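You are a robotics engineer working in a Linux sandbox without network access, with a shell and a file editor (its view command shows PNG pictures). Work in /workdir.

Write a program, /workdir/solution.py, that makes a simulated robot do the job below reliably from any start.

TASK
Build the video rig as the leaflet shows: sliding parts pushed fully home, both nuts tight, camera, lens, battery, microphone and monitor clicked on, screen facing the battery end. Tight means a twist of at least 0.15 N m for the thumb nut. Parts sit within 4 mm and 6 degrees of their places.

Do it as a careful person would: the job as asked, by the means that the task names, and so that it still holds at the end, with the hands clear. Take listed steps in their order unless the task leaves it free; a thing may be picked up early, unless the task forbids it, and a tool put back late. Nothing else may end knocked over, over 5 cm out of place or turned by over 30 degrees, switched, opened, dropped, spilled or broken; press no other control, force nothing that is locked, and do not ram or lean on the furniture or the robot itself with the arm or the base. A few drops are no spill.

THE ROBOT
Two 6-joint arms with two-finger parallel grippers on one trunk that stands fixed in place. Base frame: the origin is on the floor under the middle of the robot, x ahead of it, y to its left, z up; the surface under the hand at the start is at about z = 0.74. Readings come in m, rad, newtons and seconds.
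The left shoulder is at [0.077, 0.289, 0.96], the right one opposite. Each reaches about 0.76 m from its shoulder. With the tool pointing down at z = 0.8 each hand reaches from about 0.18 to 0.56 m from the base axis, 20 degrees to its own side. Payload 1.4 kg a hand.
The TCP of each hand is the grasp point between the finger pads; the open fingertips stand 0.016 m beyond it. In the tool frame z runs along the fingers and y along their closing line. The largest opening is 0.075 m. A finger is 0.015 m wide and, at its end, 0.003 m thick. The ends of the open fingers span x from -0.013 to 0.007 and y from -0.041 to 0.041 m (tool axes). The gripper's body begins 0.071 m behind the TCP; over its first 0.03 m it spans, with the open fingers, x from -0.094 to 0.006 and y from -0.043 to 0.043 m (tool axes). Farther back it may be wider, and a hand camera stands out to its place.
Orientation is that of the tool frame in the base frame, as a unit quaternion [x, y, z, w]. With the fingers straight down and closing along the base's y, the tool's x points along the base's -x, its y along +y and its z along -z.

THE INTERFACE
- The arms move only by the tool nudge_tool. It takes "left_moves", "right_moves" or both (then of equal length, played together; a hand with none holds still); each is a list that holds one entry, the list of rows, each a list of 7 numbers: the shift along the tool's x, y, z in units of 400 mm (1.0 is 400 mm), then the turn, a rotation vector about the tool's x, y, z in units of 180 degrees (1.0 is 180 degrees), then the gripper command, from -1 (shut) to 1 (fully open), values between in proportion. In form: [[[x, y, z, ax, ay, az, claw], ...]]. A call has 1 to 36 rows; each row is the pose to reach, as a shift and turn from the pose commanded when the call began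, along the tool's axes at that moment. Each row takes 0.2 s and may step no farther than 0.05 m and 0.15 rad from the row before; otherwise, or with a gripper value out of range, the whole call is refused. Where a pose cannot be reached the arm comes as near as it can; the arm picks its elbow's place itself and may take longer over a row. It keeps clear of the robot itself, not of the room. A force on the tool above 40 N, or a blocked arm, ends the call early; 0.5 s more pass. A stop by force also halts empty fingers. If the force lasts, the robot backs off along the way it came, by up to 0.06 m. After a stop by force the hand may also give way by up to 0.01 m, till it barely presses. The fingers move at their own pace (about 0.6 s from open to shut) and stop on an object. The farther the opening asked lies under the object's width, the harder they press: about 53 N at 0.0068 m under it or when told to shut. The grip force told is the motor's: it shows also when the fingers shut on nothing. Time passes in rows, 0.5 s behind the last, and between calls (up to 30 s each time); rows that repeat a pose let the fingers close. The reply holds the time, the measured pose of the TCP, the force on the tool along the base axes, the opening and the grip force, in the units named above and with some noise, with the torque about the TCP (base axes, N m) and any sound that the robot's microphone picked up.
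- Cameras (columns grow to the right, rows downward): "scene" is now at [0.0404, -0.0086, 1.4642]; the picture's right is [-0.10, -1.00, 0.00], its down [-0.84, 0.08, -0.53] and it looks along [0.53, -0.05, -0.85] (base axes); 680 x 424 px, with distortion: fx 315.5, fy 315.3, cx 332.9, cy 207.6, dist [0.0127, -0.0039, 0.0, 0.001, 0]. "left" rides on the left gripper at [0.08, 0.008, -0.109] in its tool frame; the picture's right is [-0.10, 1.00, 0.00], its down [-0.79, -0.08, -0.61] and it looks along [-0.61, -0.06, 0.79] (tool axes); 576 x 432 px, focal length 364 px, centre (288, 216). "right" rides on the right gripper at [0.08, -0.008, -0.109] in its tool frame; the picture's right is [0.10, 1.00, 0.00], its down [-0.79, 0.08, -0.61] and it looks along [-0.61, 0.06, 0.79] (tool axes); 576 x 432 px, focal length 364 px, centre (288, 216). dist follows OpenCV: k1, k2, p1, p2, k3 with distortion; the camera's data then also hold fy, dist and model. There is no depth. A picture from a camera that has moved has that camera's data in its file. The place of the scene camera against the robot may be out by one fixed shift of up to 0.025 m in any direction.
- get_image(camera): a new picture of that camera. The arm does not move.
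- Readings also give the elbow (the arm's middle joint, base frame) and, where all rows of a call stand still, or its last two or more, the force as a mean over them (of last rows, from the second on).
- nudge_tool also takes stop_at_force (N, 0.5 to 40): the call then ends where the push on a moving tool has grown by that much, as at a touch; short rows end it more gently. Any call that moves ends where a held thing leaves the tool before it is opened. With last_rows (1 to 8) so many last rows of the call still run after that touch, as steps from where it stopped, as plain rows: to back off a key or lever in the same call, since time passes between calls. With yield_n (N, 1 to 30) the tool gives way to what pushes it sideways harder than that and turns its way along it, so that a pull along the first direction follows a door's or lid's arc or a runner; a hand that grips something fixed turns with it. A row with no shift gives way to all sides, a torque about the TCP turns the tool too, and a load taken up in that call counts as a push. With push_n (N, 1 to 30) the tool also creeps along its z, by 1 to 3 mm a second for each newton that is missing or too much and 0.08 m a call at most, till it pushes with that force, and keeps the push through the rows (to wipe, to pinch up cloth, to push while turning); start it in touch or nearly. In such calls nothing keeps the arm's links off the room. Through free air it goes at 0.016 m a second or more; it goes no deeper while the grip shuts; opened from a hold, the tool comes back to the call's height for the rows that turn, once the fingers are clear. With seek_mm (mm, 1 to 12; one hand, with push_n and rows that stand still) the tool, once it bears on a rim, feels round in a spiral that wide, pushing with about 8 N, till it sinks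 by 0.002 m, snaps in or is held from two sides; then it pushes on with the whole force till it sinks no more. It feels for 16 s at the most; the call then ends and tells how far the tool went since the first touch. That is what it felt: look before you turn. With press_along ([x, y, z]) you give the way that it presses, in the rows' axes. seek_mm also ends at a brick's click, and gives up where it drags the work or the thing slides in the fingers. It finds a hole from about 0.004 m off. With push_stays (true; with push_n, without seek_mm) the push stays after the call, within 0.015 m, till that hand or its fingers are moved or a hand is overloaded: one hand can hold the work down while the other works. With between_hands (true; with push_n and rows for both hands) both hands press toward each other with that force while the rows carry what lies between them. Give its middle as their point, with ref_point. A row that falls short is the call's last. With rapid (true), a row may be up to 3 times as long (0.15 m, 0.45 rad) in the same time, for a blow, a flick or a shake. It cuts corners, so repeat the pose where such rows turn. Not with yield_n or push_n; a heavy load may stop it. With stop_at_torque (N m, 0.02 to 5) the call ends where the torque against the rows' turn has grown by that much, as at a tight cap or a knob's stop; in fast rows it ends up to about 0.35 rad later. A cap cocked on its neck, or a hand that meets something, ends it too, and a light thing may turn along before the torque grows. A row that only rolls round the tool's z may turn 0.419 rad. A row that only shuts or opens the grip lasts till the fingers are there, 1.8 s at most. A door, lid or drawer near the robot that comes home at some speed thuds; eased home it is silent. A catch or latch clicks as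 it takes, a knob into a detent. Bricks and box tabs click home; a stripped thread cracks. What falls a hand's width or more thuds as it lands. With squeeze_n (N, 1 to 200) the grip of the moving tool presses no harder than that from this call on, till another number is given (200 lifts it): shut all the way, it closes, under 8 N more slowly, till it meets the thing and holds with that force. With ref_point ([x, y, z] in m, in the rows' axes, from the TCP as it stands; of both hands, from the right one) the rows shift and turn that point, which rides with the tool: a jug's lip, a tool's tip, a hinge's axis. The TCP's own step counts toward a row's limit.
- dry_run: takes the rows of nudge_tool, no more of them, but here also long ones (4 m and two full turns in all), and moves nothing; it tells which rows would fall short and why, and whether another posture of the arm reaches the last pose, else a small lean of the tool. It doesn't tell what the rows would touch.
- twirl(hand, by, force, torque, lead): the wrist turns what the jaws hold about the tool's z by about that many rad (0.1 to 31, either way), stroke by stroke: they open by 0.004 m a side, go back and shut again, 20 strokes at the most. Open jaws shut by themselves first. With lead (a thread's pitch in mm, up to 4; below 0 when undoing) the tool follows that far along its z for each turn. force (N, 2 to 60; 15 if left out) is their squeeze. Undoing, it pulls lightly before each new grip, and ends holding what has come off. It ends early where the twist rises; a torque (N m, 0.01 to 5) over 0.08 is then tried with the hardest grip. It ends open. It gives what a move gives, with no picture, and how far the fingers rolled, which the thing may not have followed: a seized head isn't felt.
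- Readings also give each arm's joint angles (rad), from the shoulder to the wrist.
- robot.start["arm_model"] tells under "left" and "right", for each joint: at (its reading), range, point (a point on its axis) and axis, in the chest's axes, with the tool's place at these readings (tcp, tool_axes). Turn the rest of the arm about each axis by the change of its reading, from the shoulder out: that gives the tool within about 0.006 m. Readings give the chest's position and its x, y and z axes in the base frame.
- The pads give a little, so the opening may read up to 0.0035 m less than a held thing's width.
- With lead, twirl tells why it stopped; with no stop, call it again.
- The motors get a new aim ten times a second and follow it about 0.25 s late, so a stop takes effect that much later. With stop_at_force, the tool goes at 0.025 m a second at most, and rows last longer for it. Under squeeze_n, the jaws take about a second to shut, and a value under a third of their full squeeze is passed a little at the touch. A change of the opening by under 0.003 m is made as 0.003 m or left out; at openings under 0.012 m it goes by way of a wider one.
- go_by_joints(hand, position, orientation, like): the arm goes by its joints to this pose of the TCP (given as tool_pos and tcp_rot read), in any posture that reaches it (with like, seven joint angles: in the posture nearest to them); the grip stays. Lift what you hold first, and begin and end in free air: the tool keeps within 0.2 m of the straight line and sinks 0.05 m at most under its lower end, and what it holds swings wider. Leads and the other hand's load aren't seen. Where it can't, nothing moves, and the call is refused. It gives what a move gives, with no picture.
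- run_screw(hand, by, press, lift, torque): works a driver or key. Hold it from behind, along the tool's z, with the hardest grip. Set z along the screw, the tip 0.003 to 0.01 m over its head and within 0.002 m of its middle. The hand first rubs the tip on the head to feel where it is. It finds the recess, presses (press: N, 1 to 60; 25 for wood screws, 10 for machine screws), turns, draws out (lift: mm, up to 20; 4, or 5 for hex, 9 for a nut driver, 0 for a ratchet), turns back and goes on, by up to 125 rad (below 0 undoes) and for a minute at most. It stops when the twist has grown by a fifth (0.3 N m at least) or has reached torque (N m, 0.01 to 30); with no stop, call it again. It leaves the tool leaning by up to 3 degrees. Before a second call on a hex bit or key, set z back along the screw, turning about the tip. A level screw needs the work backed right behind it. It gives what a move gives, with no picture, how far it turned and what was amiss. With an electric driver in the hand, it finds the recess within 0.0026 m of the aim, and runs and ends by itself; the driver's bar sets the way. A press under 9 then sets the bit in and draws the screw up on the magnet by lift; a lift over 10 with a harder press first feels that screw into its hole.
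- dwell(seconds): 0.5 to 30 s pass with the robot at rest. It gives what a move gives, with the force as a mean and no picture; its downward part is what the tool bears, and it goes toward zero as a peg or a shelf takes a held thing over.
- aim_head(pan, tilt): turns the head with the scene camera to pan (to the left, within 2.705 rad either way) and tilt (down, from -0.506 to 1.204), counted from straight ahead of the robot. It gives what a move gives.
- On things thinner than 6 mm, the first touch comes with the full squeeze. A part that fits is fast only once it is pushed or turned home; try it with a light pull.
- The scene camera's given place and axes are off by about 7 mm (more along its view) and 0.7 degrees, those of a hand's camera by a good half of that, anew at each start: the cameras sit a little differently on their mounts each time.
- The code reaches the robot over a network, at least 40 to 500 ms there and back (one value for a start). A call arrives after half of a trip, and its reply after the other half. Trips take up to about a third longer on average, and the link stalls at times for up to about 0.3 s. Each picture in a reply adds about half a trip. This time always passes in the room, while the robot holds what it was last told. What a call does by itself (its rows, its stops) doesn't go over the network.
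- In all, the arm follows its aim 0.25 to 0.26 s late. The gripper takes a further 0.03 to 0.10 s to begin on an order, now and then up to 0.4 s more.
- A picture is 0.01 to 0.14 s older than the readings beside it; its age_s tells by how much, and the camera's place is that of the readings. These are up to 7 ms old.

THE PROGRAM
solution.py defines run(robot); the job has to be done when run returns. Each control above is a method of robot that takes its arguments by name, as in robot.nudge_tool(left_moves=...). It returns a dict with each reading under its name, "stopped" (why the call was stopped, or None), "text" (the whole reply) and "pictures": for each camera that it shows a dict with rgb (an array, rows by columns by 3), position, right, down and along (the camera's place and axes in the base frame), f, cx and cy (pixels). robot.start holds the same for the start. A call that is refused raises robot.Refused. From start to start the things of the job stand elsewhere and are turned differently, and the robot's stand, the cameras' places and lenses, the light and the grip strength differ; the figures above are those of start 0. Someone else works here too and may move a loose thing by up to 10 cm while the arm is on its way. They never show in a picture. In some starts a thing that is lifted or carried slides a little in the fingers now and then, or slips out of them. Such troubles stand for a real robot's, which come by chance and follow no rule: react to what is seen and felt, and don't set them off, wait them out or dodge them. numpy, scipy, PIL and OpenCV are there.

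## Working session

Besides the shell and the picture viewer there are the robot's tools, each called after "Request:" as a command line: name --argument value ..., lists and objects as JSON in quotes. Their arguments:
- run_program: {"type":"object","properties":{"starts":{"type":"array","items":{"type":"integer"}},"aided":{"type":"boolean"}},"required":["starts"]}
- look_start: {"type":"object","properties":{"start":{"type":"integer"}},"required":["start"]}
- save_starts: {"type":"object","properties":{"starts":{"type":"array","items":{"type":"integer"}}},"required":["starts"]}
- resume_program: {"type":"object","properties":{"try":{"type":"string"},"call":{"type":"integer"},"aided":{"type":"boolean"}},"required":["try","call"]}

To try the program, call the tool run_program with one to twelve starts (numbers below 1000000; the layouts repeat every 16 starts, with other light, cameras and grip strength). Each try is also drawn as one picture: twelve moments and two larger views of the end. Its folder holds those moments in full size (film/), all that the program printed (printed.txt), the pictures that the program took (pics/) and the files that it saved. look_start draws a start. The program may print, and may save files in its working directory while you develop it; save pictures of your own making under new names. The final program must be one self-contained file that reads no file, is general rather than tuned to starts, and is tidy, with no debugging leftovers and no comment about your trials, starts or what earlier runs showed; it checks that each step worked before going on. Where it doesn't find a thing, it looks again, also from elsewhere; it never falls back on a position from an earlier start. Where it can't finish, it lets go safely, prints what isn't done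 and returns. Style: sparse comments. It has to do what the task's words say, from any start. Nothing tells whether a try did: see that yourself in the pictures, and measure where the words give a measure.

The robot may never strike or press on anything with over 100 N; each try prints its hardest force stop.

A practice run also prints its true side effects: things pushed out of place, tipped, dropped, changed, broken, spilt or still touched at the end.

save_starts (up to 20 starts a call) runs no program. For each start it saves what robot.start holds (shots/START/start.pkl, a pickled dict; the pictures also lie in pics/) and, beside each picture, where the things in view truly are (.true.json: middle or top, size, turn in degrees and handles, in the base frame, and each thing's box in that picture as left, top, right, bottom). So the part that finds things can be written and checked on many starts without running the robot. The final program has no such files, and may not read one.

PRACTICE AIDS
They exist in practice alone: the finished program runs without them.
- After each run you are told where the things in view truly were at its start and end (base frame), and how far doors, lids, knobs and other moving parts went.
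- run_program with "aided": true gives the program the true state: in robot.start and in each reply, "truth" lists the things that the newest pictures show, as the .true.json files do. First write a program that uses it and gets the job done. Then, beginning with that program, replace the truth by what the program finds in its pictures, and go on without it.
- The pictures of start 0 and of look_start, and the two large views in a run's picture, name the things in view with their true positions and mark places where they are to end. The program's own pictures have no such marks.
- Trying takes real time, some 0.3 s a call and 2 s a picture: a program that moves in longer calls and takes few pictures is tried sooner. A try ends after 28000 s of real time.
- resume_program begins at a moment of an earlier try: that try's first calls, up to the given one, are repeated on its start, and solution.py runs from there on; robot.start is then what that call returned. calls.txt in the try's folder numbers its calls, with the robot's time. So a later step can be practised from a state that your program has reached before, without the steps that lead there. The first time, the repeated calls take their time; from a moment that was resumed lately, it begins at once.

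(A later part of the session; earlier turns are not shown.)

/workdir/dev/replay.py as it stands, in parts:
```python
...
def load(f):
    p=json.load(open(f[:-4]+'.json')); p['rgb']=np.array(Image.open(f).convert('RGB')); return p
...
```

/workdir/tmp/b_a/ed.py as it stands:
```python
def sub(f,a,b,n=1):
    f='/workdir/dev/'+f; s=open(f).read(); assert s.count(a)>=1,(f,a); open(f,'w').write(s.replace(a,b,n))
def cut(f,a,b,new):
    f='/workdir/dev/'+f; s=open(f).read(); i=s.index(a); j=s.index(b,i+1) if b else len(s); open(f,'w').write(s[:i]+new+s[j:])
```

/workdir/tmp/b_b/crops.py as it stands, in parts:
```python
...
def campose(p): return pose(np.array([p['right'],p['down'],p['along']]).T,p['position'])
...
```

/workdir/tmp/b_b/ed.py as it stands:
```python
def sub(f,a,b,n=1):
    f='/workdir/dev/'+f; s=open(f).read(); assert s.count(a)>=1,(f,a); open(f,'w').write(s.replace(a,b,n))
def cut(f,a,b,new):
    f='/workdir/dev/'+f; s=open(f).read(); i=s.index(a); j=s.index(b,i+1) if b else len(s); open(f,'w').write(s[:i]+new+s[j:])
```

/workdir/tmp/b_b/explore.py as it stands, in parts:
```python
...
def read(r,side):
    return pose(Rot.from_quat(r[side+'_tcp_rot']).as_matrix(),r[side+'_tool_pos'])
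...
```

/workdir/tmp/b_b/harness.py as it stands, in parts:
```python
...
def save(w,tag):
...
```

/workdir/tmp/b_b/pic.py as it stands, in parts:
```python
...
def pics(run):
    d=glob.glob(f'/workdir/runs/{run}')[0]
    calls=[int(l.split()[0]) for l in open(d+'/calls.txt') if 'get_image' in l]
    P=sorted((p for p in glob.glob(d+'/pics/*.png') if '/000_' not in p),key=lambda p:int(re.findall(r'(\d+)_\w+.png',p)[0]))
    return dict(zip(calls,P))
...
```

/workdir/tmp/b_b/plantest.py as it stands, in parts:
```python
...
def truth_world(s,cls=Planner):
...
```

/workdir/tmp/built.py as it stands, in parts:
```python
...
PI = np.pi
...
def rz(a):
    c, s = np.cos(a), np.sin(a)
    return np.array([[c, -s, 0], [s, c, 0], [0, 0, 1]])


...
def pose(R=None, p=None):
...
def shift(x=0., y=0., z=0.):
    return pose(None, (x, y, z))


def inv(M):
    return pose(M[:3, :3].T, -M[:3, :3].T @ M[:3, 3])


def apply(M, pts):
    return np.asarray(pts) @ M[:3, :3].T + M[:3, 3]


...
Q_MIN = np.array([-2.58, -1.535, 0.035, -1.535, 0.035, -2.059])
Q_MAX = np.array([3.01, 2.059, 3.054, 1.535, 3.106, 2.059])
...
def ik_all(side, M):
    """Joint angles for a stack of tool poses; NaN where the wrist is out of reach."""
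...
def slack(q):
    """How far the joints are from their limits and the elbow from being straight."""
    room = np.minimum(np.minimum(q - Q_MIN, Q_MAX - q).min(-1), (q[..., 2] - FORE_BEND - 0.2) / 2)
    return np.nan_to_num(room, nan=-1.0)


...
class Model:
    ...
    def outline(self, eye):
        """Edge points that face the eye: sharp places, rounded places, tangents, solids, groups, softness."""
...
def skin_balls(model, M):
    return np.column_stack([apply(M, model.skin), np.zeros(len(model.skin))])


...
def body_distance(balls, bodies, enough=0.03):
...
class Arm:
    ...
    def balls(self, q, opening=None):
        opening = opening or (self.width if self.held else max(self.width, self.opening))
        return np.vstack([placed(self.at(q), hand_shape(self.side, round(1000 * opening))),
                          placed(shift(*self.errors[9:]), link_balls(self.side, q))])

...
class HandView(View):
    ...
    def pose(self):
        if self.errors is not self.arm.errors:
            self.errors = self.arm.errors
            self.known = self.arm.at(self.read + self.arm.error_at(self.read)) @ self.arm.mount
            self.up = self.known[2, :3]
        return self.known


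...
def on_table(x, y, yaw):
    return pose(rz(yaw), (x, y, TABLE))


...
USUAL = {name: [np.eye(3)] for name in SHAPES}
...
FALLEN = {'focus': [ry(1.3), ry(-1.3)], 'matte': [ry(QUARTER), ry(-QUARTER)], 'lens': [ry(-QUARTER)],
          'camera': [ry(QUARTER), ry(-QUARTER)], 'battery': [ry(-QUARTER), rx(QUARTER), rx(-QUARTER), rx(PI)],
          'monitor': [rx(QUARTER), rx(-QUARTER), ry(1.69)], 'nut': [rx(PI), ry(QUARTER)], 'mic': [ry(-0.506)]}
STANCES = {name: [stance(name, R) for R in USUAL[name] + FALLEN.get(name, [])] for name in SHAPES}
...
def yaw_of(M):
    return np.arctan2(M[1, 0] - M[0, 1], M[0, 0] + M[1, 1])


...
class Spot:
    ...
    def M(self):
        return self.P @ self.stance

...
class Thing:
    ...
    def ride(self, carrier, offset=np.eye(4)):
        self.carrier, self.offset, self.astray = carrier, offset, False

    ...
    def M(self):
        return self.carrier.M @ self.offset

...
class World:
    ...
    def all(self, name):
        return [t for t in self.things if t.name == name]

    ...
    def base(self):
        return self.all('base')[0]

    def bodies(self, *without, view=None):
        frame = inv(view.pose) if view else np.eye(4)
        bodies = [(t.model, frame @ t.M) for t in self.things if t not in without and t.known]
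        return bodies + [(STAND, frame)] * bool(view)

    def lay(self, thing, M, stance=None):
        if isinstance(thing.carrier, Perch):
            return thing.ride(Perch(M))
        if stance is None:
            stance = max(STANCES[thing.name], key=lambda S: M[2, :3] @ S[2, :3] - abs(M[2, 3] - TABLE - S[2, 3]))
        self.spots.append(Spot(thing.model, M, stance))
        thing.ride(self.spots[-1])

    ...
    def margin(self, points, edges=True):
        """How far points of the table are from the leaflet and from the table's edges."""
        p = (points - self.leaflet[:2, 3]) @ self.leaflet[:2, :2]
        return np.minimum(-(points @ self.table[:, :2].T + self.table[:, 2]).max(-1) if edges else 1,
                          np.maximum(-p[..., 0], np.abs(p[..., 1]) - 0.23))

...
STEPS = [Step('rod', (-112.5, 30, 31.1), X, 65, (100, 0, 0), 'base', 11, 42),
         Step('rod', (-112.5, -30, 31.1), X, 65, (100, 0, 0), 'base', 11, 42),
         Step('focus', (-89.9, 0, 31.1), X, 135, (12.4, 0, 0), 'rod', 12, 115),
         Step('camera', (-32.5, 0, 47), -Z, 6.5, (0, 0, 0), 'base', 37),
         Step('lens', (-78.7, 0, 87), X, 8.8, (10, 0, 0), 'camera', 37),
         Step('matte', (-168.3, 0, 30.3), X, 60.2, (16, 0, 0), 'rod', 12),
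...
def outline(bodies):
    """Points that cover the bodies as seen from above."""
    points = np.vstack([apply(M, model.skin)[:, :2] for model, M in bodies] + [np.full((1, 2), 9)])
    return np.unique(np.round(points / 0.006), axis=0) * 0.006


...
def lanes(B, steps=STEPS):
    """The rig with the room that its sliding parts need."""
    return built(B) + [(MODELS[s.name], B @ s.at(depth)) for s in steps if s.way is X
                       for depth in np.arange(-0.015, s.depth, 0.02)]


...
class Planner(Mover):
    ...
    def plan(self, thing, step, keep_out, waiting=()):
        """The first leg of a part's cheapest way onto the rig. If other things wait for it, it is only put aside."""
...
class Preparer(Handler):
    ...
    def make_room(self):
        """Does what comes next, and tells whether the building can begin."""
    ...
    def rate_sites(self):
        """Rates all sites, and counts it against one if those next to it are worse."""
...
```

```bash
cd /workdir/dev; cat sitetest.py plantest.py why2.py | cut -c1-260; cat stub.py | cut -c1-220
```

```text
from plantest import *
from job import *
np.set_printoptions(precision=1,suppress=True,linewidth=170)
import kin; kin.LOG.append(open('/dev/null','w'))
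class T(Builder):
    def carry_out(s,leg,finish=None): s.out.append('>'+leg.thing.name[:3]); s.lay(leg.thing,jitter(s,leg.place)); leg.thing.visited.append(leg.place)
    def drag(s,goal): s.out.append('D'); s.lay(s.base,jitter(s,goal,.004,.03))
for s in map(int,sys.argv[1:]):
    w=truth_world(s,T); w.out=out=[]; t0=time.time(); B0=w.base.M
    w.rate_sites(); c0=w.reach_cost(B0[None])
    try:
        for _ in range(30):
            if w.make_room(): break
        else: out.append('FAILroom')
    except Trouble as e: print(s,'FAIL',e,flush=True); continue
    out.insert(0,f'{[np.r_[M[:2,3]*1000,np.degrees(yaw_of(M))].round().astype(int).tolist() for M in (B0,w.site)]} {c0}->{w.reach_cost(w.site[None])} {time.time()-t0:.0f}s'); out.append('\n   ')
    keep=outline(lanes(w.site))
    for step in STEPS:
        w.step=step; o=''
        for _ in range(8):
            c=[t for t in w.all(step.name) if t.lying]
            if not c: break
            r=min((w.plan(t,step,keep) for t in c),key=lambda l:l.cost)
            if not r.arm: o+='FAIL'; break
            o+=r.arm.side[0]+('*' if r.grasp.skewed else '')+('' if r.thing in c else '['+r.thing.name+']')
            if r.place is None: o+=f'{r.cost:.1f}'; break
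            w.lay(r.thing,r.place if r.thing.name in('rod','filter') else jitter(w,r.place)); r.thing.visited.append(r.place)
        out.append(step.name[:3]+':'+o)
        if c: r.thing.ride(w.base,step.place); w.done[step]=r.thing
    for k in (0,1,2,5):
        st=STEPS[k]
        try: a,g,G=w.onward(w.done[st],st); out.append(a.side[0]+f'{g.cost:.1f}')
        except Trouble: out.append('NO'+st.name)
    out.append(str([max(len(longest_stroke(a,w.site@STEPS[k].place,ONWARD['nut'][0].G)) for a in w.arms) for k in (9,10)]))
    print(s,' '.join(out),flush=True)
import sys; sys.path.insert(0,'/workdir/dev')
from plan import *
from data import NAMES,true_pose,truths
import pickle,time
class Fake:
    def __init__(s,start): s.start=start
def jitter(w,M,p=0.003,a=0.03):
    c=shift(*M[:2,3],0); return c@pose(rz(w.R.normal()*a),np.r_[w.R.normal(size=2)*p,0])@inv(c)@M if hasattr(w,'R') else M
def truth_world(s,cls=Planner):
    if s>=1000:
        w=truth_world(s%1000,cls); w.R=R=np.random.default_rng(s)
        for a in w.arms:
            H=np.diag(1/ERROR_SPREAD**2); C=np.linalg.inv(H+a.tip_firmness); a.errors=R.multivariate_normal(C@H@USUAL_ERRORS,C)
        D=pose(rz(R.normal()*.008),np.r_[R.normal(size=2)*.003,0])
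        for t in w.things: w.lay(t,D@t.M)
        return w
    if s>=100:
        w=cls(Fake(pickle.load(open(f'/workdir/shots/0/start.pkl','rb')))); things,w.table,w.leaflet=pickle.load(open('/workdir/tmp/synth.pkl','rb'))[s]
        for n,M in things: th=Thing(n); w.things.append(th); w.lay(th,M)
        return w
    w=cls(Fake(pickle.load(open(f'/workdir/shots/{s}/start.pkl','rb'))))
    for n,M in pickle.load(open('/workdir/dev/truths16.pkl','rb'))[s]:
        th=Thing(n); w.things.append(th); w.lay(th,M)
    w.table,w.leaflet,_=pickle.load(open(f'/workdir/tmp/map{s}.pkl','rb'))
    return w
if __name__=='__main__':
  print({n:len(usable(n,'left')) for n in GRASPS})
  for s in map(int,sys.argv[1:]):
    w=truth_world(s); B=on_table(0.36,-0.03,-PI/2); out=[]; t0=time.time()
    w.things=[t for t in w.things if t.name!='base']; keep=outline(lanes(B)); w.site=B
    for step in STEPS:
        c=w.all(step.name)
        if not c: continue
        c.sort(key=lambda t:w.plan(t,step,keep)[0]); r=w.plan(c[0],step,keep)
        out.append(step.name[:3]+':'+('FAIL' if r.arm is None else ''.join(a.side[0] for p,a,g,M in w.path[::2])+('*' if r.grasp.skewed else '')+('' if r.thing is c[0] else '['+r.thing.name+']')+f'/{r[0]:.1f}'))
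        w.things.remove(c[0])
    print(s,round(time.time()-t0),' '.join(out),flush=True)
# why a step fails on a layout: python why2.py N..
from plantest import *
from job import *
from topview import top
import cv2,collections
np.set_printoptions(precision=1,suppress=True,linewidth=170)
import kin; kin.LOG.append(open('/dev/null','w'))
class T(Builder):
    def carry_out(s,leg,finish=None): s.lay(leg.thing,jitter(s,leg.place)); leg.thing.visited.append(leg.place)
    def drag(s,goal): s.lay(s.base,jitter(s,goal,.004,.03))
def why(w,t,step):
    out=collections.Counter(); best=[]
    for arm in w.arms:
        G=usable(t.name,arm.side)
        for g in G:
            T_=t.M@g.entry; b=placed(T_,hand_shape(arm.side,round(1000*g.opening)))
            if (b[:,2]-1.4*b[:,3]).min()<TABLE+.0012 or T_[2,2]>-0.2: continue
            r=min(arm.solve(T_)[1],arm.solve(shift(z=LIFT)@T_)[1])
            if r<=0.03: out[arm.side[0]+' reach']+=1; best.append(round(float(r),2)); continue
            f=w.in_the_way(arm,t,T_,g); out[arm.side[0]+' '+str(f and [x.name for x in f])]+=1
        c=fitting_cost(arm,w.site,step,G,0)
        for g,x in zip(G,c):
            if np.isfinite(x): f=w.in_the_lane(arm,t,step,g); out[arm.side[0]+' fit '+str(f and [x.name for x in f])]+=1
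    P=w.placements(t,outline(lanes(w.site,STEPS[STEPS.index(step):])))
    print(' ',t.name,t.centre*1000,round(np.degrees(yaw_of(t.M))),t.M[2,:3],len(t.visited),dict(out),sorted(best)[-2:],'places',len(P),sorted({tuple((apply(M,t.model.centre)[:2]*100).round().astype(int).tolist()) for M,_ in P}))
def draw(w,label):
    sc=600; im=top([(t.name,t.M) for t in w.things],sc=sc,label=label)
    px=lambda p:np.rint(np.c_[(0.68-p[:,1])*sc,(0.80-p[:,0])*sc]).astype(np.int32)
    cv2.polylines(im,[px(np.array([[0,.44],[.15,.44],[.15,-.44],[0,-.44]]))],False,(0,0,0))
    cv2.polylines(im,[px(apply(w.leaflet,[(0,-.23,0),(0,.23,0)]))],False,(0,0,255))
    g=np.stack(np.meshgrid(np.arange(0,.8,.005),np.arange(-.62,.68,.005)),-1).reshape(-1,2); m=w.margin(g)
    for p in px(g[np.abs(m)<0.003]): cv2.circle(im,tuple(map(int,p)),1,(0,160,0))
    return im
if __name__=='__main__':
  ims=[]
  for s in map(int,sys.argv[2:]):
    w=truth_world(s,T); w.rate_sites(); print(s)
    for _ in range(30):
        if w.make_room(): break
    drawn=False
    for step in STEPS:
        w.step=step; keep=outline(lanes(w.site,STEPS[STEPS.index(step):]))
        for _ in range(8):
            c=[t for t in w.all(step.name) if t.lying]
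            r=min((w.plan(t,step,keep) for t in c),key=lambda l:l.cost)
            if not r.arm:
                why(w,r.thing,step)
                if not drawn: ims.append(draw(w,f'{s} {step.name}')); drawn=True
                break
            if r.place is None: break
            w.lay(r.thing,r.place if r.thing.name in('rod','filter') else jitter(w,r.place)); r.thing.visited.append(r.place)
        r.thing.ride(w.base,step.place); w.done[step]=r.thing
  if ims:
    while len(ims)%2: ims.append(0*ims[0])
    cv2.imwrite(sys.argv[1],np.vstack([np.hstack(ims[i:i+2]) for i in range(0,len(ims),2)]))
# stub.py LAYOUT SEED FAULTRATE [module]: runs the job on a physics-free robot, only to find exceptions
import sys,pickle,inspect,traceback,time,importlib; sys.path.insert(0,'/workdir/dev')
import numpy as np
np.set_printoptions(precision=1,suppress=True,linewidth=170)
from job import *
import kin,plantest
s,seed,rate=int(sys.argv[1]),int(sys.argv[2]),float(sys.argv[3]); R=np.random.default_rng(seed)
kin.LOG.append(open(f'/workdir/tmp/stub{s}.txt','w'))
w=plantest.truth_world(s,Builder); Builder.mark=lambda s,t:'DONE '+t
class Stub:
    class Refused(Exception): pass
    def __init__(s,start): s.start=start; s.rep=dict(start); s.n=0; s.aim={a.side:a.aim for a in w.arms}; s.hide={}
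    def reply(s,a,q,text='',stopped=None):
        s.n+=1; r=s.rep=dict(s.rep,text=text,stopped=stopped,clock=s.n)
        if np.isfinite(q).all(): r[a.side+'_joint angles']=np.insert(q,2,0).tolist(); r[a.side+'_tool_pos']=fk(a.side,q)[:3,3]
        return r
    def go_by_joints(s,hand,position,orientation):
        s.aim[hand]=pose(Rot.from_quat(orientation).as_matrix(),position); a=w.arms[hand=='right']; return s.reply(a,a.read)
    def nudge_tool(s,left_moves=None,right_moves=None,squeeze_n=None,stop_at_torque=None):
        a=w.arms[left_moves is None]; rows=np.array((left_moves or right_moves)[0]); assert np.isfinite(rows).all() and 1<=len(rows)<=36
        P=[np.eye(4)]+[pose(rexp(r[3:6]*PI),r[:3]*0.4) for r in rows]
        for A,B in zip(P,P[1:]):
            d,t=gap(A,B); assert d<=0.05 and t<=0.15,(d,t)
        s.aim[a.side]=s.aim[a.side]@P[-1]; f=sys._getframe(); st=[]
        while f: st.append(f.f_code.co_name); f=f.f_back
        q=a.last if 'move' in st else a.solve(a.goal)[0]; T=a.at(q) if np.isfinite(q).all() else a.tool; q=q-a.error_at(q)
        wd=a.opening
        if wd==0:
            if a.held: wd=a.grasp.width if a.width>0.002 else 0
            else:
                y=np.linspace(-.037,.037,149); pts=apply(T,np.column_stack([0*y-.0015,y,0*y+.0125]))
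                ins=np.any([m.distance(apply(inv(M),pts))<0.0002 for m,M in w.bodies()],0)
                wd=(a.grasp.width if 'take_hold' in st else np.ptp(y[ins])) if ins.any() else 0
        stop=None
        if R.random()<rate: stop='was stopped'; s.aim[a.side]=fk(a.side,q); wd*=R.random()<0.7
        s.rep=dict(s.rep); s.rep[a.side+'_gripper_width']=wd
        return s.reply(a,q,'heard: snap'*('click' in st and 'push' in st),stop)
    def get_image(s,camera):
        a=w.arms[camera=='right']; p=dict(s.start['pictures'][camera]); C=a.tool@a.mount; s.n+=1
        p.update(position=C[:3,3],right=C[:3,0],down=C[:3,1],along=C[:3,2]); v=View(p); v.gain=np.ones(3)
        if R.random()<rate*4: s.hide[R.choice(w.things)]=R.integers(1,4)
        hid=[t for t in s.hide if s.hide[t]>0]
        for t in hid: s.hide[t]-=1
        uv=np.stack(np.meshgrid(np.arange(288)*2+.5,np.arange(216)*2+.5),-1).reshape(-1,2)
        c=v.cast(uv,[(m,inv(C)@M) for m,M in w.bodies(*hid)])[5].reshape(216,288,3)
        p['rgb']=cv2.resize(c.astype(np.uint8),None,fx=2,fy=2); return {'pictures':{camera:p}}
w.robot=r=Stub(w.robot.start)
for a in w.arms: a.robot=r; a.width=0; a.bare=a.view()
kin.STAMP.append(lambda:r.n); t0=time.time()
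try:
    w.survey=lambda: None
    try: w.build()
    except Trouble as e: print('STOPPED',e)
    w.withdraw()
except Exception: traceback.print_exc()
print(s,'calls',r.n,'done',len(w.done),'unsure',[x.name for x in w.unsure],round(time.time()-t0))
```

```bash
cd /workdir/runs; cat 04[3-9]_start*/printed.txt 055_start*/printed.txt 2>/dev/null | grep -o "The [a-z]* has fallen" | sort | uniq -c; echo; grep -h "LOST" 04[3-9]_start*/log.txt | awk '{print $3}' | sort | uniq -c;  grep -H -A12 "LOST" 04[3-9]_start*/log.txt | grep "LOST\|found" | cut -c1-170 | head -90
```

```text
      1 The battery has fallen
      2 The camera has fallen
      1 The focus has fallen
      2 The matte has fallen
      2 The monitor has fallen
      1 The nut has fallen
      1 The plate has fallen

      5 battery
      3 camera
      1 focus
      1 lens
      1 matte
      1 monitor
      4 plate
043_start80/log.txt:786   LOST battery [ 477.6 -404.2  831.4] 0.0
043_start80/log.txt-794   found battery [ 516.9 -416.3  756. ] was [ 477.6 -404.2  770. ] [1. 0. 0.]
043_start81/log.txt:71   LOST lens [375.2 284.2 883.3] 0.0
043_start81/log.txt-79   found lens [334.5 190.7 764.2] was [375.2 284.2 770. ] [0. 0. 1.]
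043_start81/log.txt:648   LOST battery [ 360.2 -484.3  808.3] 0.0
043_start81/log.txt-656   found battery [ 359.8 -479.4  770. ] was [ 360.2 -484.3  770. ] [0. 0. 1.]
043_start81/log.txt-666   found battery [ 299.8 -462.1  770. ] was [ 359.9 -479.3  770. ] [0. 0. 1.]
043_start81/log.txt:761   LOST plate [ 511.7 -180.4  785.6] 0.0
043_start81/log.txt-769   found plate [ 509.1 -183.1  748.8] was [ 511.7 -180.4  748.8] [0. 0. 1.]
043_start82/log.txt:347   LOST camera [ 467.1 -498.6  851.7] 0.0
043_start82/log.txt-355   found camera [ 455.  -486.8  785.1] was [ 467.1 -498.6  785.1] [-1.  0.  0.]
045_start105/log.txt:365   LOST camera [ 330.2 -240.7  826.1] 0.0
045_start105/log.txt-373   found camera [ 324.5 -246.   783.7] was [ 330.2 -240.7  783.7] [0. 0. 1.]
045_start92/log.txt:315   LOST focus [344.4 448.4 813.4] 0.0
045_start92/log.txt-323   found focus [344.6 450.6 774.8] was [344.4 448.4 774.8] [0. 0. 1.]
045_start97/log.txt:572   LOST matte [296.3 493.6 833.1] 0.0
045_start97/log.txt-580   found matte [286.4 489.5 794.5] was [296.3 493.6 794.5] [0. 0. 1.]
049_start113/log.txt:629   LOST battery [ 413.9 -427.5  809.1] 0.0
049_start113/log.txt-637   found battery [ 411.9 -429.5  770. ] was [ 413.9 -427.5  770. ] [0. 0. 1.]
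049_start113/log.txt-648   found battery [ 444.1 -380.7  770. ] was [ 411.9 -429.6  770. ] [0. 0. 1.]
049_start113/log.txt:660   LOST battery [ 416.  -243.6  843.7] 0.0
049_start113/log.txt-668   found battery [ 441.5 -320.2  770. ] was [ 416.  -243.6  770. ] [0. 0. 1.]
049_start113/log.txt:758   LOST plate [ 454.2 -131.1  866.4] 0.0
049_start113/log.txt-766   found plate [ 491.5 -153.5  748.8] was [ 454.2 -131.1  748.8] [0. 0. 1.]
049_start113/log.txt:1194   LOST monitor [ 364.8 -391.7  810.4] 0.0
049_start113/log.txt-1203   found monitor [ 365.5 -390.1  774. ] was [ 364.8 -391.7  774. ] [0. 0. 1.]
049_start114/log.txt:554   LOST camera [ 524.7 -390.2  859.3] 0.0
049_start114/log.txt-562   found camera [ 524.8 -361.5  785.1] was [ 524.7 -390.2  785.1] [-1.  0.  0.]
049_start114/log.txt:839   LOST plate [ 326.8 -111.3  904.4] 0.0
049_start114/log.txt-847   not found plate [ 326.8 -111.3  748.8] was [ 326.8 -111.3  748.8] [0. 0. 1.]
049_start114/log.txt-883   not found plate [ 326.8 -111.3  748.8] was [ 326.8 -111.3  748.8] [0. 0. 1.]
049_start114/log.txt-891   not found plate [ 326.8 -111.3  748.8] was [ 326.8 -111.3  748.8] [0. 0. 1.]
049_start114/log.txt-926   not found plate [ 326.8 -111.3  748.8] was [ 326.8 -111.3  748.8] [0. 0. 1.]
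049_start114/log.txt-933   not found plate [ 326.8 -111.3  748.8] was [ 326.8 -111.3  748.8] [0. 0. 1.]
049_start114/log.txt-969   not found plate [ 326.8 -111.3  748.8] was [ 326.8 -111.3  748.8] [0. 0. 1.]
049_start114/log.txt-976   not found plate [ 326.8 -111.3  748.8] was [ 326.8 -111.3  748.8] [0. 0. 1.]
049_start114/log.txt-1011   not found plate [ 326.8 -111.3  748.8] was [ 326.8 -111.3  748.8] [0. 0. 1.]
049_start115/log.txt:617   LOST battery [ 332.9 -238.8  796. ] 0.0
049_start115/log.txt-625   found battery [ 325.  -242.6  756. ] was [ 332.9 -238.8  756. ] [1. 0. 0.]
049_start115/log.txt:742   LOST plate [ 432.7 -112.4  901.7] 0.0
049_start115/log.txt-750   found plate [ 439.3 -138.3  748.8] was [ 432.7 -112.4  748.8] [0. 0. 1.]
```

```bash
cd /workdir/dev; export OMP_NUM_THREADS=1; cat pic.py; python - <<'E'
import sys; sys.path.insert(0,'.')
from pic import pics
from job import *
import json, explore, data
P=pics('055_start129'); L=open('../runs/055_start129/calls.txt').read().split('\n')
np.set_printoptions(precision=2,suppress=True,linewidth=170)
ks=sorted(P); 
for c in ks:
    f=P[c]; side='left' if 'left' in f else 'right'
    p=json.load(open(f[:-3]+'json')); T=data.campose(p)@inv(explore.CAM[side]); q=ik_all(side,T)
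    if c>ks[-1]-330 and c<ks[-1]-130: print(c,f.split('/')[-1],T[:3,3]*1000,q,round(float(slack(q)),2))
print(Q_MIN,Q_MAX)
E
```

```text
import sys,glob,re
def pics(run):
    d=glob.glob(f'/workdir/runs/{run}')[0]
    calls=[int(l.split()[0]) for l in open(d+'/calls.txt') if 'get_image' in l]
    P=sorted((p for p in glob.glob(d+'/pics/*.png') if '/000_' not in p),key=lambda p:int(re.findall(r'(\d+)_\w+.png',p)[0]))
    return dict(zip(calls,P))
if __name__=='__main__':
    P=pics(sys.argv[1]); print(*[P[min(P,key=lambda k:abs(k-int(c)))] for c in sys.argv[2:]])
682 737_left.png [367.89  43.5  972.75] [0.68 0.43 1.31 1.17 1.67 0.56] 0.37
703 758_left.png [359.05  33.57 920.88] [0.71 0.44 1.5  0.97 1.67 0.59] 0.53
706 761_left.png [467.65 -22.6  927.94] [ 0.73  0.96  0.62  1.45  1.49 -1.8 ] 0.09
710 766_right.png [278.55  88.64 902.05] [1.05 0.78 1.03 1.36 1.8  1.42] 0.18
712 768_right.png [321.96  -9.19 960.26] [0.72 0.37 1.47 1.12 1.52 1.07] 0.41
715 771_right.png [ 511.11 -176.01  794.79] [ 0.33  1.08  0.93  1.13  1.56 -0.7 ] 0.24
720 776_right.png [ 513.62 -177.39  794.41] [ 0.32  1.09  0.91  1.14  1.56 -0.7 ] 0.24
722 778_right.png [429.48 -88.46 913.9 ] [ 0.6   0.74  1.07  1.33  1.57 -0.93] 0.2
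727 783_right.png [361.83 -87.47 898.61] [ 0.7   0.51  1.51  1.11  1.56 -0.82] 0.42
741 797_right.png [365.61 -87.43 905.87] [ 0.69  0.53  1.45  1.17  1.55 -0.83] 0.37
745 802_left.png [420.02 273.75 799.63] [ 0.18  0.56  1.86  0.67  1.57 -1.05] 0.71
751 808_left.png [420.73 269.72 794.58] [ 0.19  0.57  1.85  0.66  1.58 -1.05] 0.71
754 811_left.png [361.63 -72.54 924.08] [0.8  0.77 0.99 1.32 1.57 1.75] 0.21
760 817_left.png [367.23 -76.39 904.08] [0.79 0.81 0.99 1.29 1.56 1.74] 0.25
784 842_left.png [370.07 -72.66 896.54] [0.83 1.08 0.51 1.46 1.57 0.53] 0.03
787 845_left.png [354.96 -82.97 890.02] [1.03 0.72 1.23 0.85 1.94 0.06] 0.4
792 850_left.png [363.57 -75.98 898.54] [1.02 0.75 1.16 0.92 1.95 0.05] 0.36
796 854_left.png [490.38 376.01 878.99] [-0.42  0.72  1.39  0.96  1.1   0.89] 0.47
801 859_left.png [498.1  347.47 888.84] [-0.37  0.72  1.36  0.99  1.05  0.94] 0.46
805 863_left.png [508.14 313.66 882.25] [ 0.19  0.61  1.53  0.87  1.91 -1.51] 0.54
811 869_left.png [505.65 319.53 890.62] [ 0.19  0.62  1.48  0.94  1.94 -1.53] 0.52
814 872_left.png [448.38 454.96 880.17] [-0.63  0.51  1.72  0.69  1.13  1.06] 0.64
819 877_left.png [459.2  433.96 891.14] [-0.6   0.52  1.69  0.72  1.06  1.1 ] 0.63
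823 881_left.png [440.97 449.61 885.97] [-0.44  0.15  2.22  0.25  1.17 -1.96] 0.1
828 887_left.png [457.41 432.88 902.99] [-0.41  0.15  2.14  0.34  1.12 -2.  ] 0.06
835 894_left.png [219.35 283.97 915.65] [-0.07  0.09  2.12  1.27  1.39 -0.05] 0.27
837 896_left.png [302.54 273.12 925.29] [ 0.17  0.08  1.96  1.14  1.49 -0.69] 0.4
839 898_left.png [ 402.25  175.08 1000.44] [ 0.51  0.24  1.5   1.3   1.66 -1.63] 0.23
841 900_left.png [175.56 184.26 964.77] [ 0.5  -0.14  2.07  1.37  1.4   0.43] 0.17
843 902_left.png [ 515.48  136.69 1065.27] [ 0.57  0.64  0.79  1.41  2.01 -1.51] 0.13
845 904_left.png [ 359.02  345.19 1042.97] [ 0.28 -0.03  1.8   1.22  2.15 -1.18] 0.31
847 906_left.png [ 548.74  260.84 1061.58] [ 0.16  0.53  0.9   1.31  1.56 -1.74] 0.22
849 908_left.png [405.89 527.07 956.85] [-0.52  0.41  1.42  1.19  1.45 -1.71] 0.34
851 910_left.png [310.59 642.44 962.62] [-0.87  0.4   1.41  1.18  1.48 -1.84] 0.22
854 913_left.png [ 520.53  337.21 1068.64] [-0.22  0.52  0.88  1.42  1.46  1.58] 0.12
856 915_left.png [466.87 256.16 981.66] [-0.02  0.39  1.37  1.26  1.51  1.68] 0.28
859 918_right.png [ 171.42 -191.22  963.38] [ 0.49 -0.15  2.09  1.38  1.41  0.41] 0.16
861 920_right.png [ 509.07 -137.06 1061.52] [ 0.58  0.61  0.88  1.37  2.02 -1.52] 0.16
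863 922_right.png [ 359.97 -345.4  1042.74] [ 0.28 -0.03  1.81  1.22  2.15 -1.2 ] 0.32
865 924_right.png [ 546.88 -258.85 1056.35] [ 0.17  0.53  0.92  1.31  1.56 -1.76] 0.23
867 926_right.png [ 409.39 -528.93  957.68] [-0.52  0.41  1.41  1.19  1.46 -1.72] 0.34
869 928_right.png [ 314.47 -642.79  965.38] [-0.87  0.41  1.39  1.19  1.49 -1.85] 0.21
872 932_right.png [ 521.16 -337.13 1066.84] [-0.22  0.53  0.86  1.43  1.46  1.56] 0.11
874 934_right.png [ 466.89 -257.48  980.56] [-0.02  0.39  1.38  1.25  1.52  1.66] 0.28
876 936_right.png [260.49  18.03 934.63] [0.93 0.46 1.43 1.15 1.53 0.53] 0.39
[-2.58 -1.53  0.04 -1.53  0.04 -2.06] [3.01 2.06 3.05 1.53 3.11 2.06]
```

```bash
cd /workdir/dev; export OMP_NUM_THREADS=1 OPENBLAS_NUM_THREADS=1; ls ../runs/049_start112/ | grep ck_; ls -la ../runs/049_start112/ck_04camera.pkl; ls -d ../runs/04[359]_start* | wc -l
cat > fallmc.py <<'E'
# fallmc.py N name[:stance,..].. : how often a fallen part can still be planned onto the rig
import sys,os; sys.path.insert(0,os.path.dirname(os.path.abspath(__file__)))
from job import *
import harness,kin,glob,time,zlib
kin.LOG[:]=[open('/dev/null','w')]
RUNS=[r for r in sorted(glob.glob('/workdir/runs/04[359]_start*')) if glob.glob(r+'/ck_13*')]
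def jitter(R,M,p=0.003,a=0.03):
    c=shift(*M[:2,3],0); return c@pose(rz(R.normal()*a),np.r_[R.normal(size=2)*p,0])@inv(c)@M
def case(name,s,i):
    R=np.random.default_rng([zlib.crc32(name.encode()),s,i]); k=[j for j,st in enumerate(STEPS) if st.name==name][-1]
    run=RUNS[R.integers(len(RUNS))]; w=harness.load(Builder,None,sorted(glob.glob(f'{run}/ck_{k:02d}*.pkl'))[0]); w.step=STEPS[k]
    t=[t for t in w.all(name) if t.lying][0]; a,b=t.centre,apply(w.base.M,w.step.mouth)
    for x in w.things: x.stuck=False
    while True:
        p=a+(b-a)*max(R.uniform(-.5,1),0)+R.normal(size=3)*0.045; M=on_table(*p[:2],R.uniform(-PI,PI))@STANCES[name][s]; balls=skin_balls(t.model,M)
        if body_distance(balls,w.bodies(t))>0.002 and w.margin(balls[:,:2]).min()>0 and balls[:,0].min()>0.15: break
    w.lay(t,M,STANCES[name][s]); t.failed=[]; return w,t,R,run
def solve(w,t,R):
    o=''; keep=outline(lanes(w.site,STEPS[STEPS.index(w.step):]))
    for _ in range(9):
        r=w.plan(t,w.step,keep)
        if not r.arm: return o+'FAIL'
        o+=r.arm.side[0]+'T'*r.grasp.tows+'R'*r.grasp.rescues+'*'*r.grasp.skewed+('' if r.thing is t else '['+r.thing.name[:3]+']')
        if r.place is None: return o
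        w.lay(r.thing,r.place if r.thing.name in('rod','filter') else jitter(R,r.place)); r.thing.visited.append(r.place)
    return o+'FAILLOOP'
if __name__=='__main__':
  for arg in sys.argv[2:]:
    name,_,ss=arg.partition(':')
    for s in map(int,ss.split(',')) if ss else range(len(USUAL[name]+FALLEN.get(name,[]))):
        out=[]; t0=time.time()
        for i in range(int(sys.argv[1])):
            w,t,R,run=case(name,s,i); c=t.centre; d=body_distance(skin_balls(t.model,t.M),[(x.model,x.M) for x in w.things if not x.loose],.2); o=solve(w,t,R)
            out.append(o+f'#{i}({c[0]:.2f},{c[1]:.2f} d{d*1000:.0f})'*('FAIL' in o))
        print(name,s,STANCES[name][s][2,:3].round(1),f'{time.time()-t0:.0f}s',*out,flush=True)
E
(timeout 550 python fallmc.py 8 monitor camera lens rod filter > ../tmp/mc1.txt 2>&1 &) ; timeout 550 python fallmc.py 8 focus matte plate battery mic nut > ../tmp/mc2.txt 2>&1; cat ../tmp/mc[12].txt
```

```text
36
Traceback (most recent call last):
  File "/workdir/dev/fallmc.py", line 33, in <module>
    w,t,R,run=case(name,s,i); c=t.centre; d=body_distance(skin_balls(t.model,t.M),[(x.model,x.M) for x in w.things if not x.loose],.2); o=solve(w,t,R)
              ~~~~^^^^^^^^^^
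  File "/workdir/dev/fallmc.py", line 11, in case
    run=RUNS[R.integers(len(RUNS))]; w=harness.load(Builder,None,sorted(glob.glob(f'{run}/ck_{k:02d}*.pkl'))[0]); w.step=STEPS[k]
             ~~~~~~~~~~^^^^^^^^^^^
  File "numpy/random/_generator.pyx", line 677, in numpy.random._generator.Generator.integers
  File "numpy/random/_bounded_integers.pyx", line 1334, in numpy.random._bounded_integers._rand_int64
ValueError: high <= 0
Traceback (most recent call last):
  File "/workdir/dev/fallmc.py", line 33, in <module>
    w,t,R,run=case(name,s,i); c=t.centre; d=body_distance(skin_balls(t.model,t.M),[(x.model,x.M) for x in w.things if not x.loose],.2); o=solve(w,t,R)
              ~~~~^^^^^^^^^^
  File "/workdir/dev/fallmc.py", line 11, in case
    run=RUNS[R.integers(len(RUNS))]; w=harness.load(Builder,None,sorted(glob.glob(f'{run}/ck_{k:02d}*.pkl'))[0]); w.step=STEPS[k]
             ~~~~~~~~~~^^^^^^^^^^^
  File "numpy/random/_generator.pyx", line 677, in numpy.random._generator.Generator.integers
  File "numpy/random/_bounded_integers.pyx", line 1334, in numpy.random._bounded_integers._rand_int64
ValueError: high <= 0ls: cannot access '../runs/049_start112/ck_04camera.pkl': No such file or directory
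```

```bash
cd /workdir/dev; python - <<'E'
import cv2,numpy as np,glob
d='../runs/055_start123/pics/'
out=[]
for f,(x,y) in (('473_left',(305,298)),('475_left',(480,297)),('477_left',(402,250))):
    im=cv2.imread(d+f+'.png')[::-1,::-1]
    out.append(cv2.resize(im[y-80:y+80,x-80:x+80],None,fx=3.5,fy=3.5,interpolation=cv2.INTER_CUBIC))
cv2.imwrite('../tmp/m.png',np.hstack(out))
E
```

```text
(no output)
```

View /workdir/tmp/m.png

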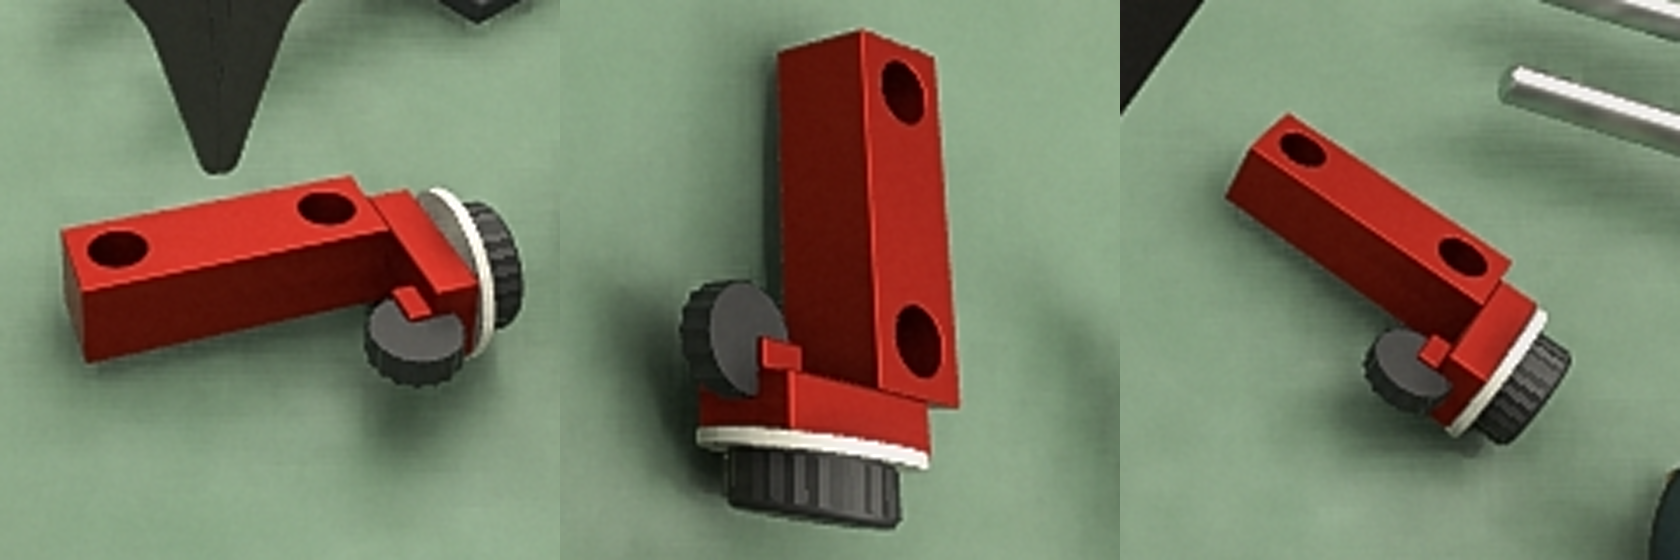

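```bash
cd /workdir/dev; export OMP_NUM_THREADS=1 OPENBLAS_NUM_THREADS=1; mkdir -p ../tmp/ready
cat > ready.py <<'E'
# caches worlds after make_room
from why2 import *
import harness,os,types
for s in map(int,sys.argv[1:]):
    t0=time.time(); w=truth_world(s,T); w.rate_sites()
    for _ in range(30):
        if w.make_room(): break
    os.chdir('/workdir/tmp/ready'); w.robot=types.SimpleNamespace(n=0); w.sites=w.site_costs=None; harness.save(w,str(s)); print(s,round(time.time()-t0),w.site[:2,3]*1000,round(np.degrees(yaw_of(w.site))),flush=True)
E
python - <<'E'
from ed import *
sub('fallmc.py',"RUNS=[r for r in sorted(glob.glob('/workdir/runs/04[359]_start*')) if glob.glob(r+'/ck_13*')]","""def ready(n,k):
    w=harness.load(Builder,None,f'/workdir/tmp/ready/ck_{n}.pkl'); w.step=STEPS[k]
    for st in STEPS[:k]:
        t=[t for t in w.all(st.name) if t.lying][0]; t.ride(w.base,st.place); w.done[st]=t
    return w""")
sub('fallmc.py',"run=RUNS[R.integers(len(RUNS))]; w=harness.load(Builder,None,sorted(glob.glob(f'{run}/ck_{k:02d}*.pkl'))[0]); w.step=STEPS[k]","run=R.integers(16); w=ready(run,k)")
E
python ready.py 0 1 2 3 4 5 6 7 & python ready.py 8 9 10 11 12 13 14 15; wait
```

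```text
0 19 [ 440. -100.] -40
8 22 [420. -80.] -50
9 17 [ 340. -120.] -70
1 37 [340. -80.] -120
10 20 [ 340. -120.] -70
2 21 [420. -80.] -90
11 37 [340. -80.] -120
3 22 [400.  40.] -60
12 13 [ 420. -120.] -40
4 13 [380.  -0.] -90
13 26 [ 380. -100.] -100
5 31 [ 417.3 -109. ] -66
14 26 [355.7  15. ] -96
15 35 [380. -20.] -110
6 66 [360.  -0.] -90
7 16 [400.  -0.] -50
```

```bash
cd /workdir/dev; export OMP_NUM_THREADS=1 OPENBLAS_NUM_THREADS=1; timeout 550 python fallmc.py 8 monitor camera lens rod filter > ../tmp/mc1.txt 2>&1 & timeout 550 python fallmc.py 8 focus matte plate battery mic nut > ../tmp/mc2.txt 2>&1; wait; cat ../tmp/mc[12].txt
```

```text
monitor 0 [0. 0. 1.] 3s r r rr r FAIL#4(0.56,-0.08 d86) r r rr
monitor 1 [ 1.   0.  -0.1] 7s rrr rrr rrr rrrr rrrr rll rrr rrr
monitor 2 [0. 1. 0.] 5s rr rr rrr rr rrr rr rr rrr
monitor 3 [ 0. -1.  0.] 5s rr rrr rr rr llr rr rr rrr
monitor 4 [-1.   0.  -0.1] 2s FAIL#0(0.53,-0.27 d174) FAIL#1(0.33,-0.45 d200) FAIL#2(0.56,-0.34 d140) FAIL#3(0.38,-0.46 d200) FAIL#4(0.56,-0.03 d60) FAIL#5(0.52,-0.30 d108) FAIL#6(0.53,-0.31 d200) FAIL#7(0.44,-0.23 d93)
camera 0 [0. 0. 1.] 5s rr r rr r l rr r rr
camera 1 [0. 1. 0.] 11s rrrr rrr rrr rll rrr rrr rrll rrr
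camera 2 [ 0. -1.  0.] 13s rrr rrr lll lrr rrr rrr lrrr rllr
camera 3 [-1.  0.  0.] 9s rrr rrl rrr rr rrr rr rrr rr
camera 4 [1. 0. 0.] 8s rrl rrr rr rr rrr llrr rrr rrr
lens 0 [0. 0. 1.] 3s l l[mat]l l l l l ll l
lens 1 [1. 0. 0.] 1s ll FAIL#1(0.31,0.05 d16) FAIL#2(0.47,0.58 d200) FAIL#3(0.43,0.04 d13) FAIL#4(0.31,0.23 d99) FAIL#5(0.48,0.54 d200) FAIL#6(0.53,0.41 d200) FAIL#7(0.33,0.08 d10)
rod 0 [0. 0. 1.] 1s l ll l ll l l l l
filter 0 [-1.  0.  0.] 4s ll FAIL#1(0.35,0.46 d200) ll ll ll ll ll FAIL#7(0.51,0.27 d112)
focus 0 [0. 0. 1.] 1s l l l l ll ll l ll
focus 1 [-1.   0.   0.3] 1s FAIL#0(0.39,-0.52 d200) FAIL#1(0.56,0.07 d44) FAIL#2(0.40,0.16 d8) FAIL#3(0.60,0.27 d200) FAIL#4(0.59,0.21 d194) FAIL#5(0.48,0.15 d106) FAIL#6(0.53,0.45 d200) FAIL#7(0.54,0.23 d80)
focus 2 [1.  0.  0.3] 1s FAIL#0(0.47,0.08 d109) FAIL#1(0.45,0.37 d153) FAIL#2(0.56,0.06 d41) FAIL#3(0.44,-0.53 d200) FAIL#4(0.39,0.18 d48) FAIL#5(0.33,0.20 d53) FAIL#6(0.55,0.39 d167) FAIL#7(0.59,0.20 d200)
matte 0 [0. 0. 1.] 2s l l l ll l l l l
matte 1 [-1.  0.  0.] 2s lRl lRl lRl FAIL#3(0.57,0.40 d200) lRl FAIL#5(0.57,0.45 d200) rRl lRl
matte 2 [1. 0. 0.] 1s FAIL#0(0.28,0.41 d200) FAIL#1(0.42,0.14 d81) FAIL#2(0.27,0.47 d200) FAIL#3(0.39,0.16 d95) FAIL#4(0.65,0.22 d156) FAIL#5(0.59,0.18 d161) FAIL#6(0.48,0.13 d3) FAIL#7(0.49,0.23 d23)
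plate 0 [0. 0. 1.] 1s r r r r r r r rr
battery 0 [0. 0. 1.] 4s r r r r r r r r
battery 1 [-1.  0.  0.] 12s rrr rrr rrr rr rrr rrr rrr rrr
battery 2 [1. 0. 0.] 11s lll rrr rrr rr rrr rrl rrr rrr
battery 3 [0. 1. 0.] 10s rrr rrr rrr rrr lll rrr rr rr
battery 4 [ 0. -1.  0.] 10s rr rrr lll lll lll rr rl ll
battery 5 [ 0.  0. -1.] 11s rrr rlr rrr rlr FAIL#4(0.40,0.25 d3) rll rlr FAIL#7(0.32,0.31 d55)
mic 0 [0. 0. 1.] 6s rr r r ll r r r ll
mic 1 [ 0.  1. -0.] 12s lll rrr rr llr rrr rrr rrr rrr
mic 2 [ 0. -1. -0.] 12s rrr rrr rrl rrr rr rrl rr ll
mic 3 [0.5 0.  0.9] 5s rl l r r r rr r l
nut 0 [0. 0. 1.] 8s r r r r r r r rr
nut 1 [ 0.  0. -1.] 4s FAIL#0(0.44,-0.13 d15) FAIL#1(0.26,-0.17 d24) FAIL#2(0.43,-0.32 d126) FAIL#3(0.44,-0.25 d42) FAIL#4(0.63,0.02 d200) FAIL#5(0.19,-0.27 d146) FAIL#6(0.25,-0.08 d55) FAIL#7(0.56,-0.04 d157)
nut 2 [-1.  0.  0.] 4s FAIL#0(0.47,0.24 d96) FAIL#1(0.24,-0.23 d86) FAIL#2(0.25,-0.05 d19) FAIL#3(0.25,-0.11 d52) FAIL#4(0.44,-0.22 d31) FAIL#5(0.23,-0.33 d182) FAIL#6(0.26,0.10 d48) FAIL#7(0.34,0.25 d149)
```

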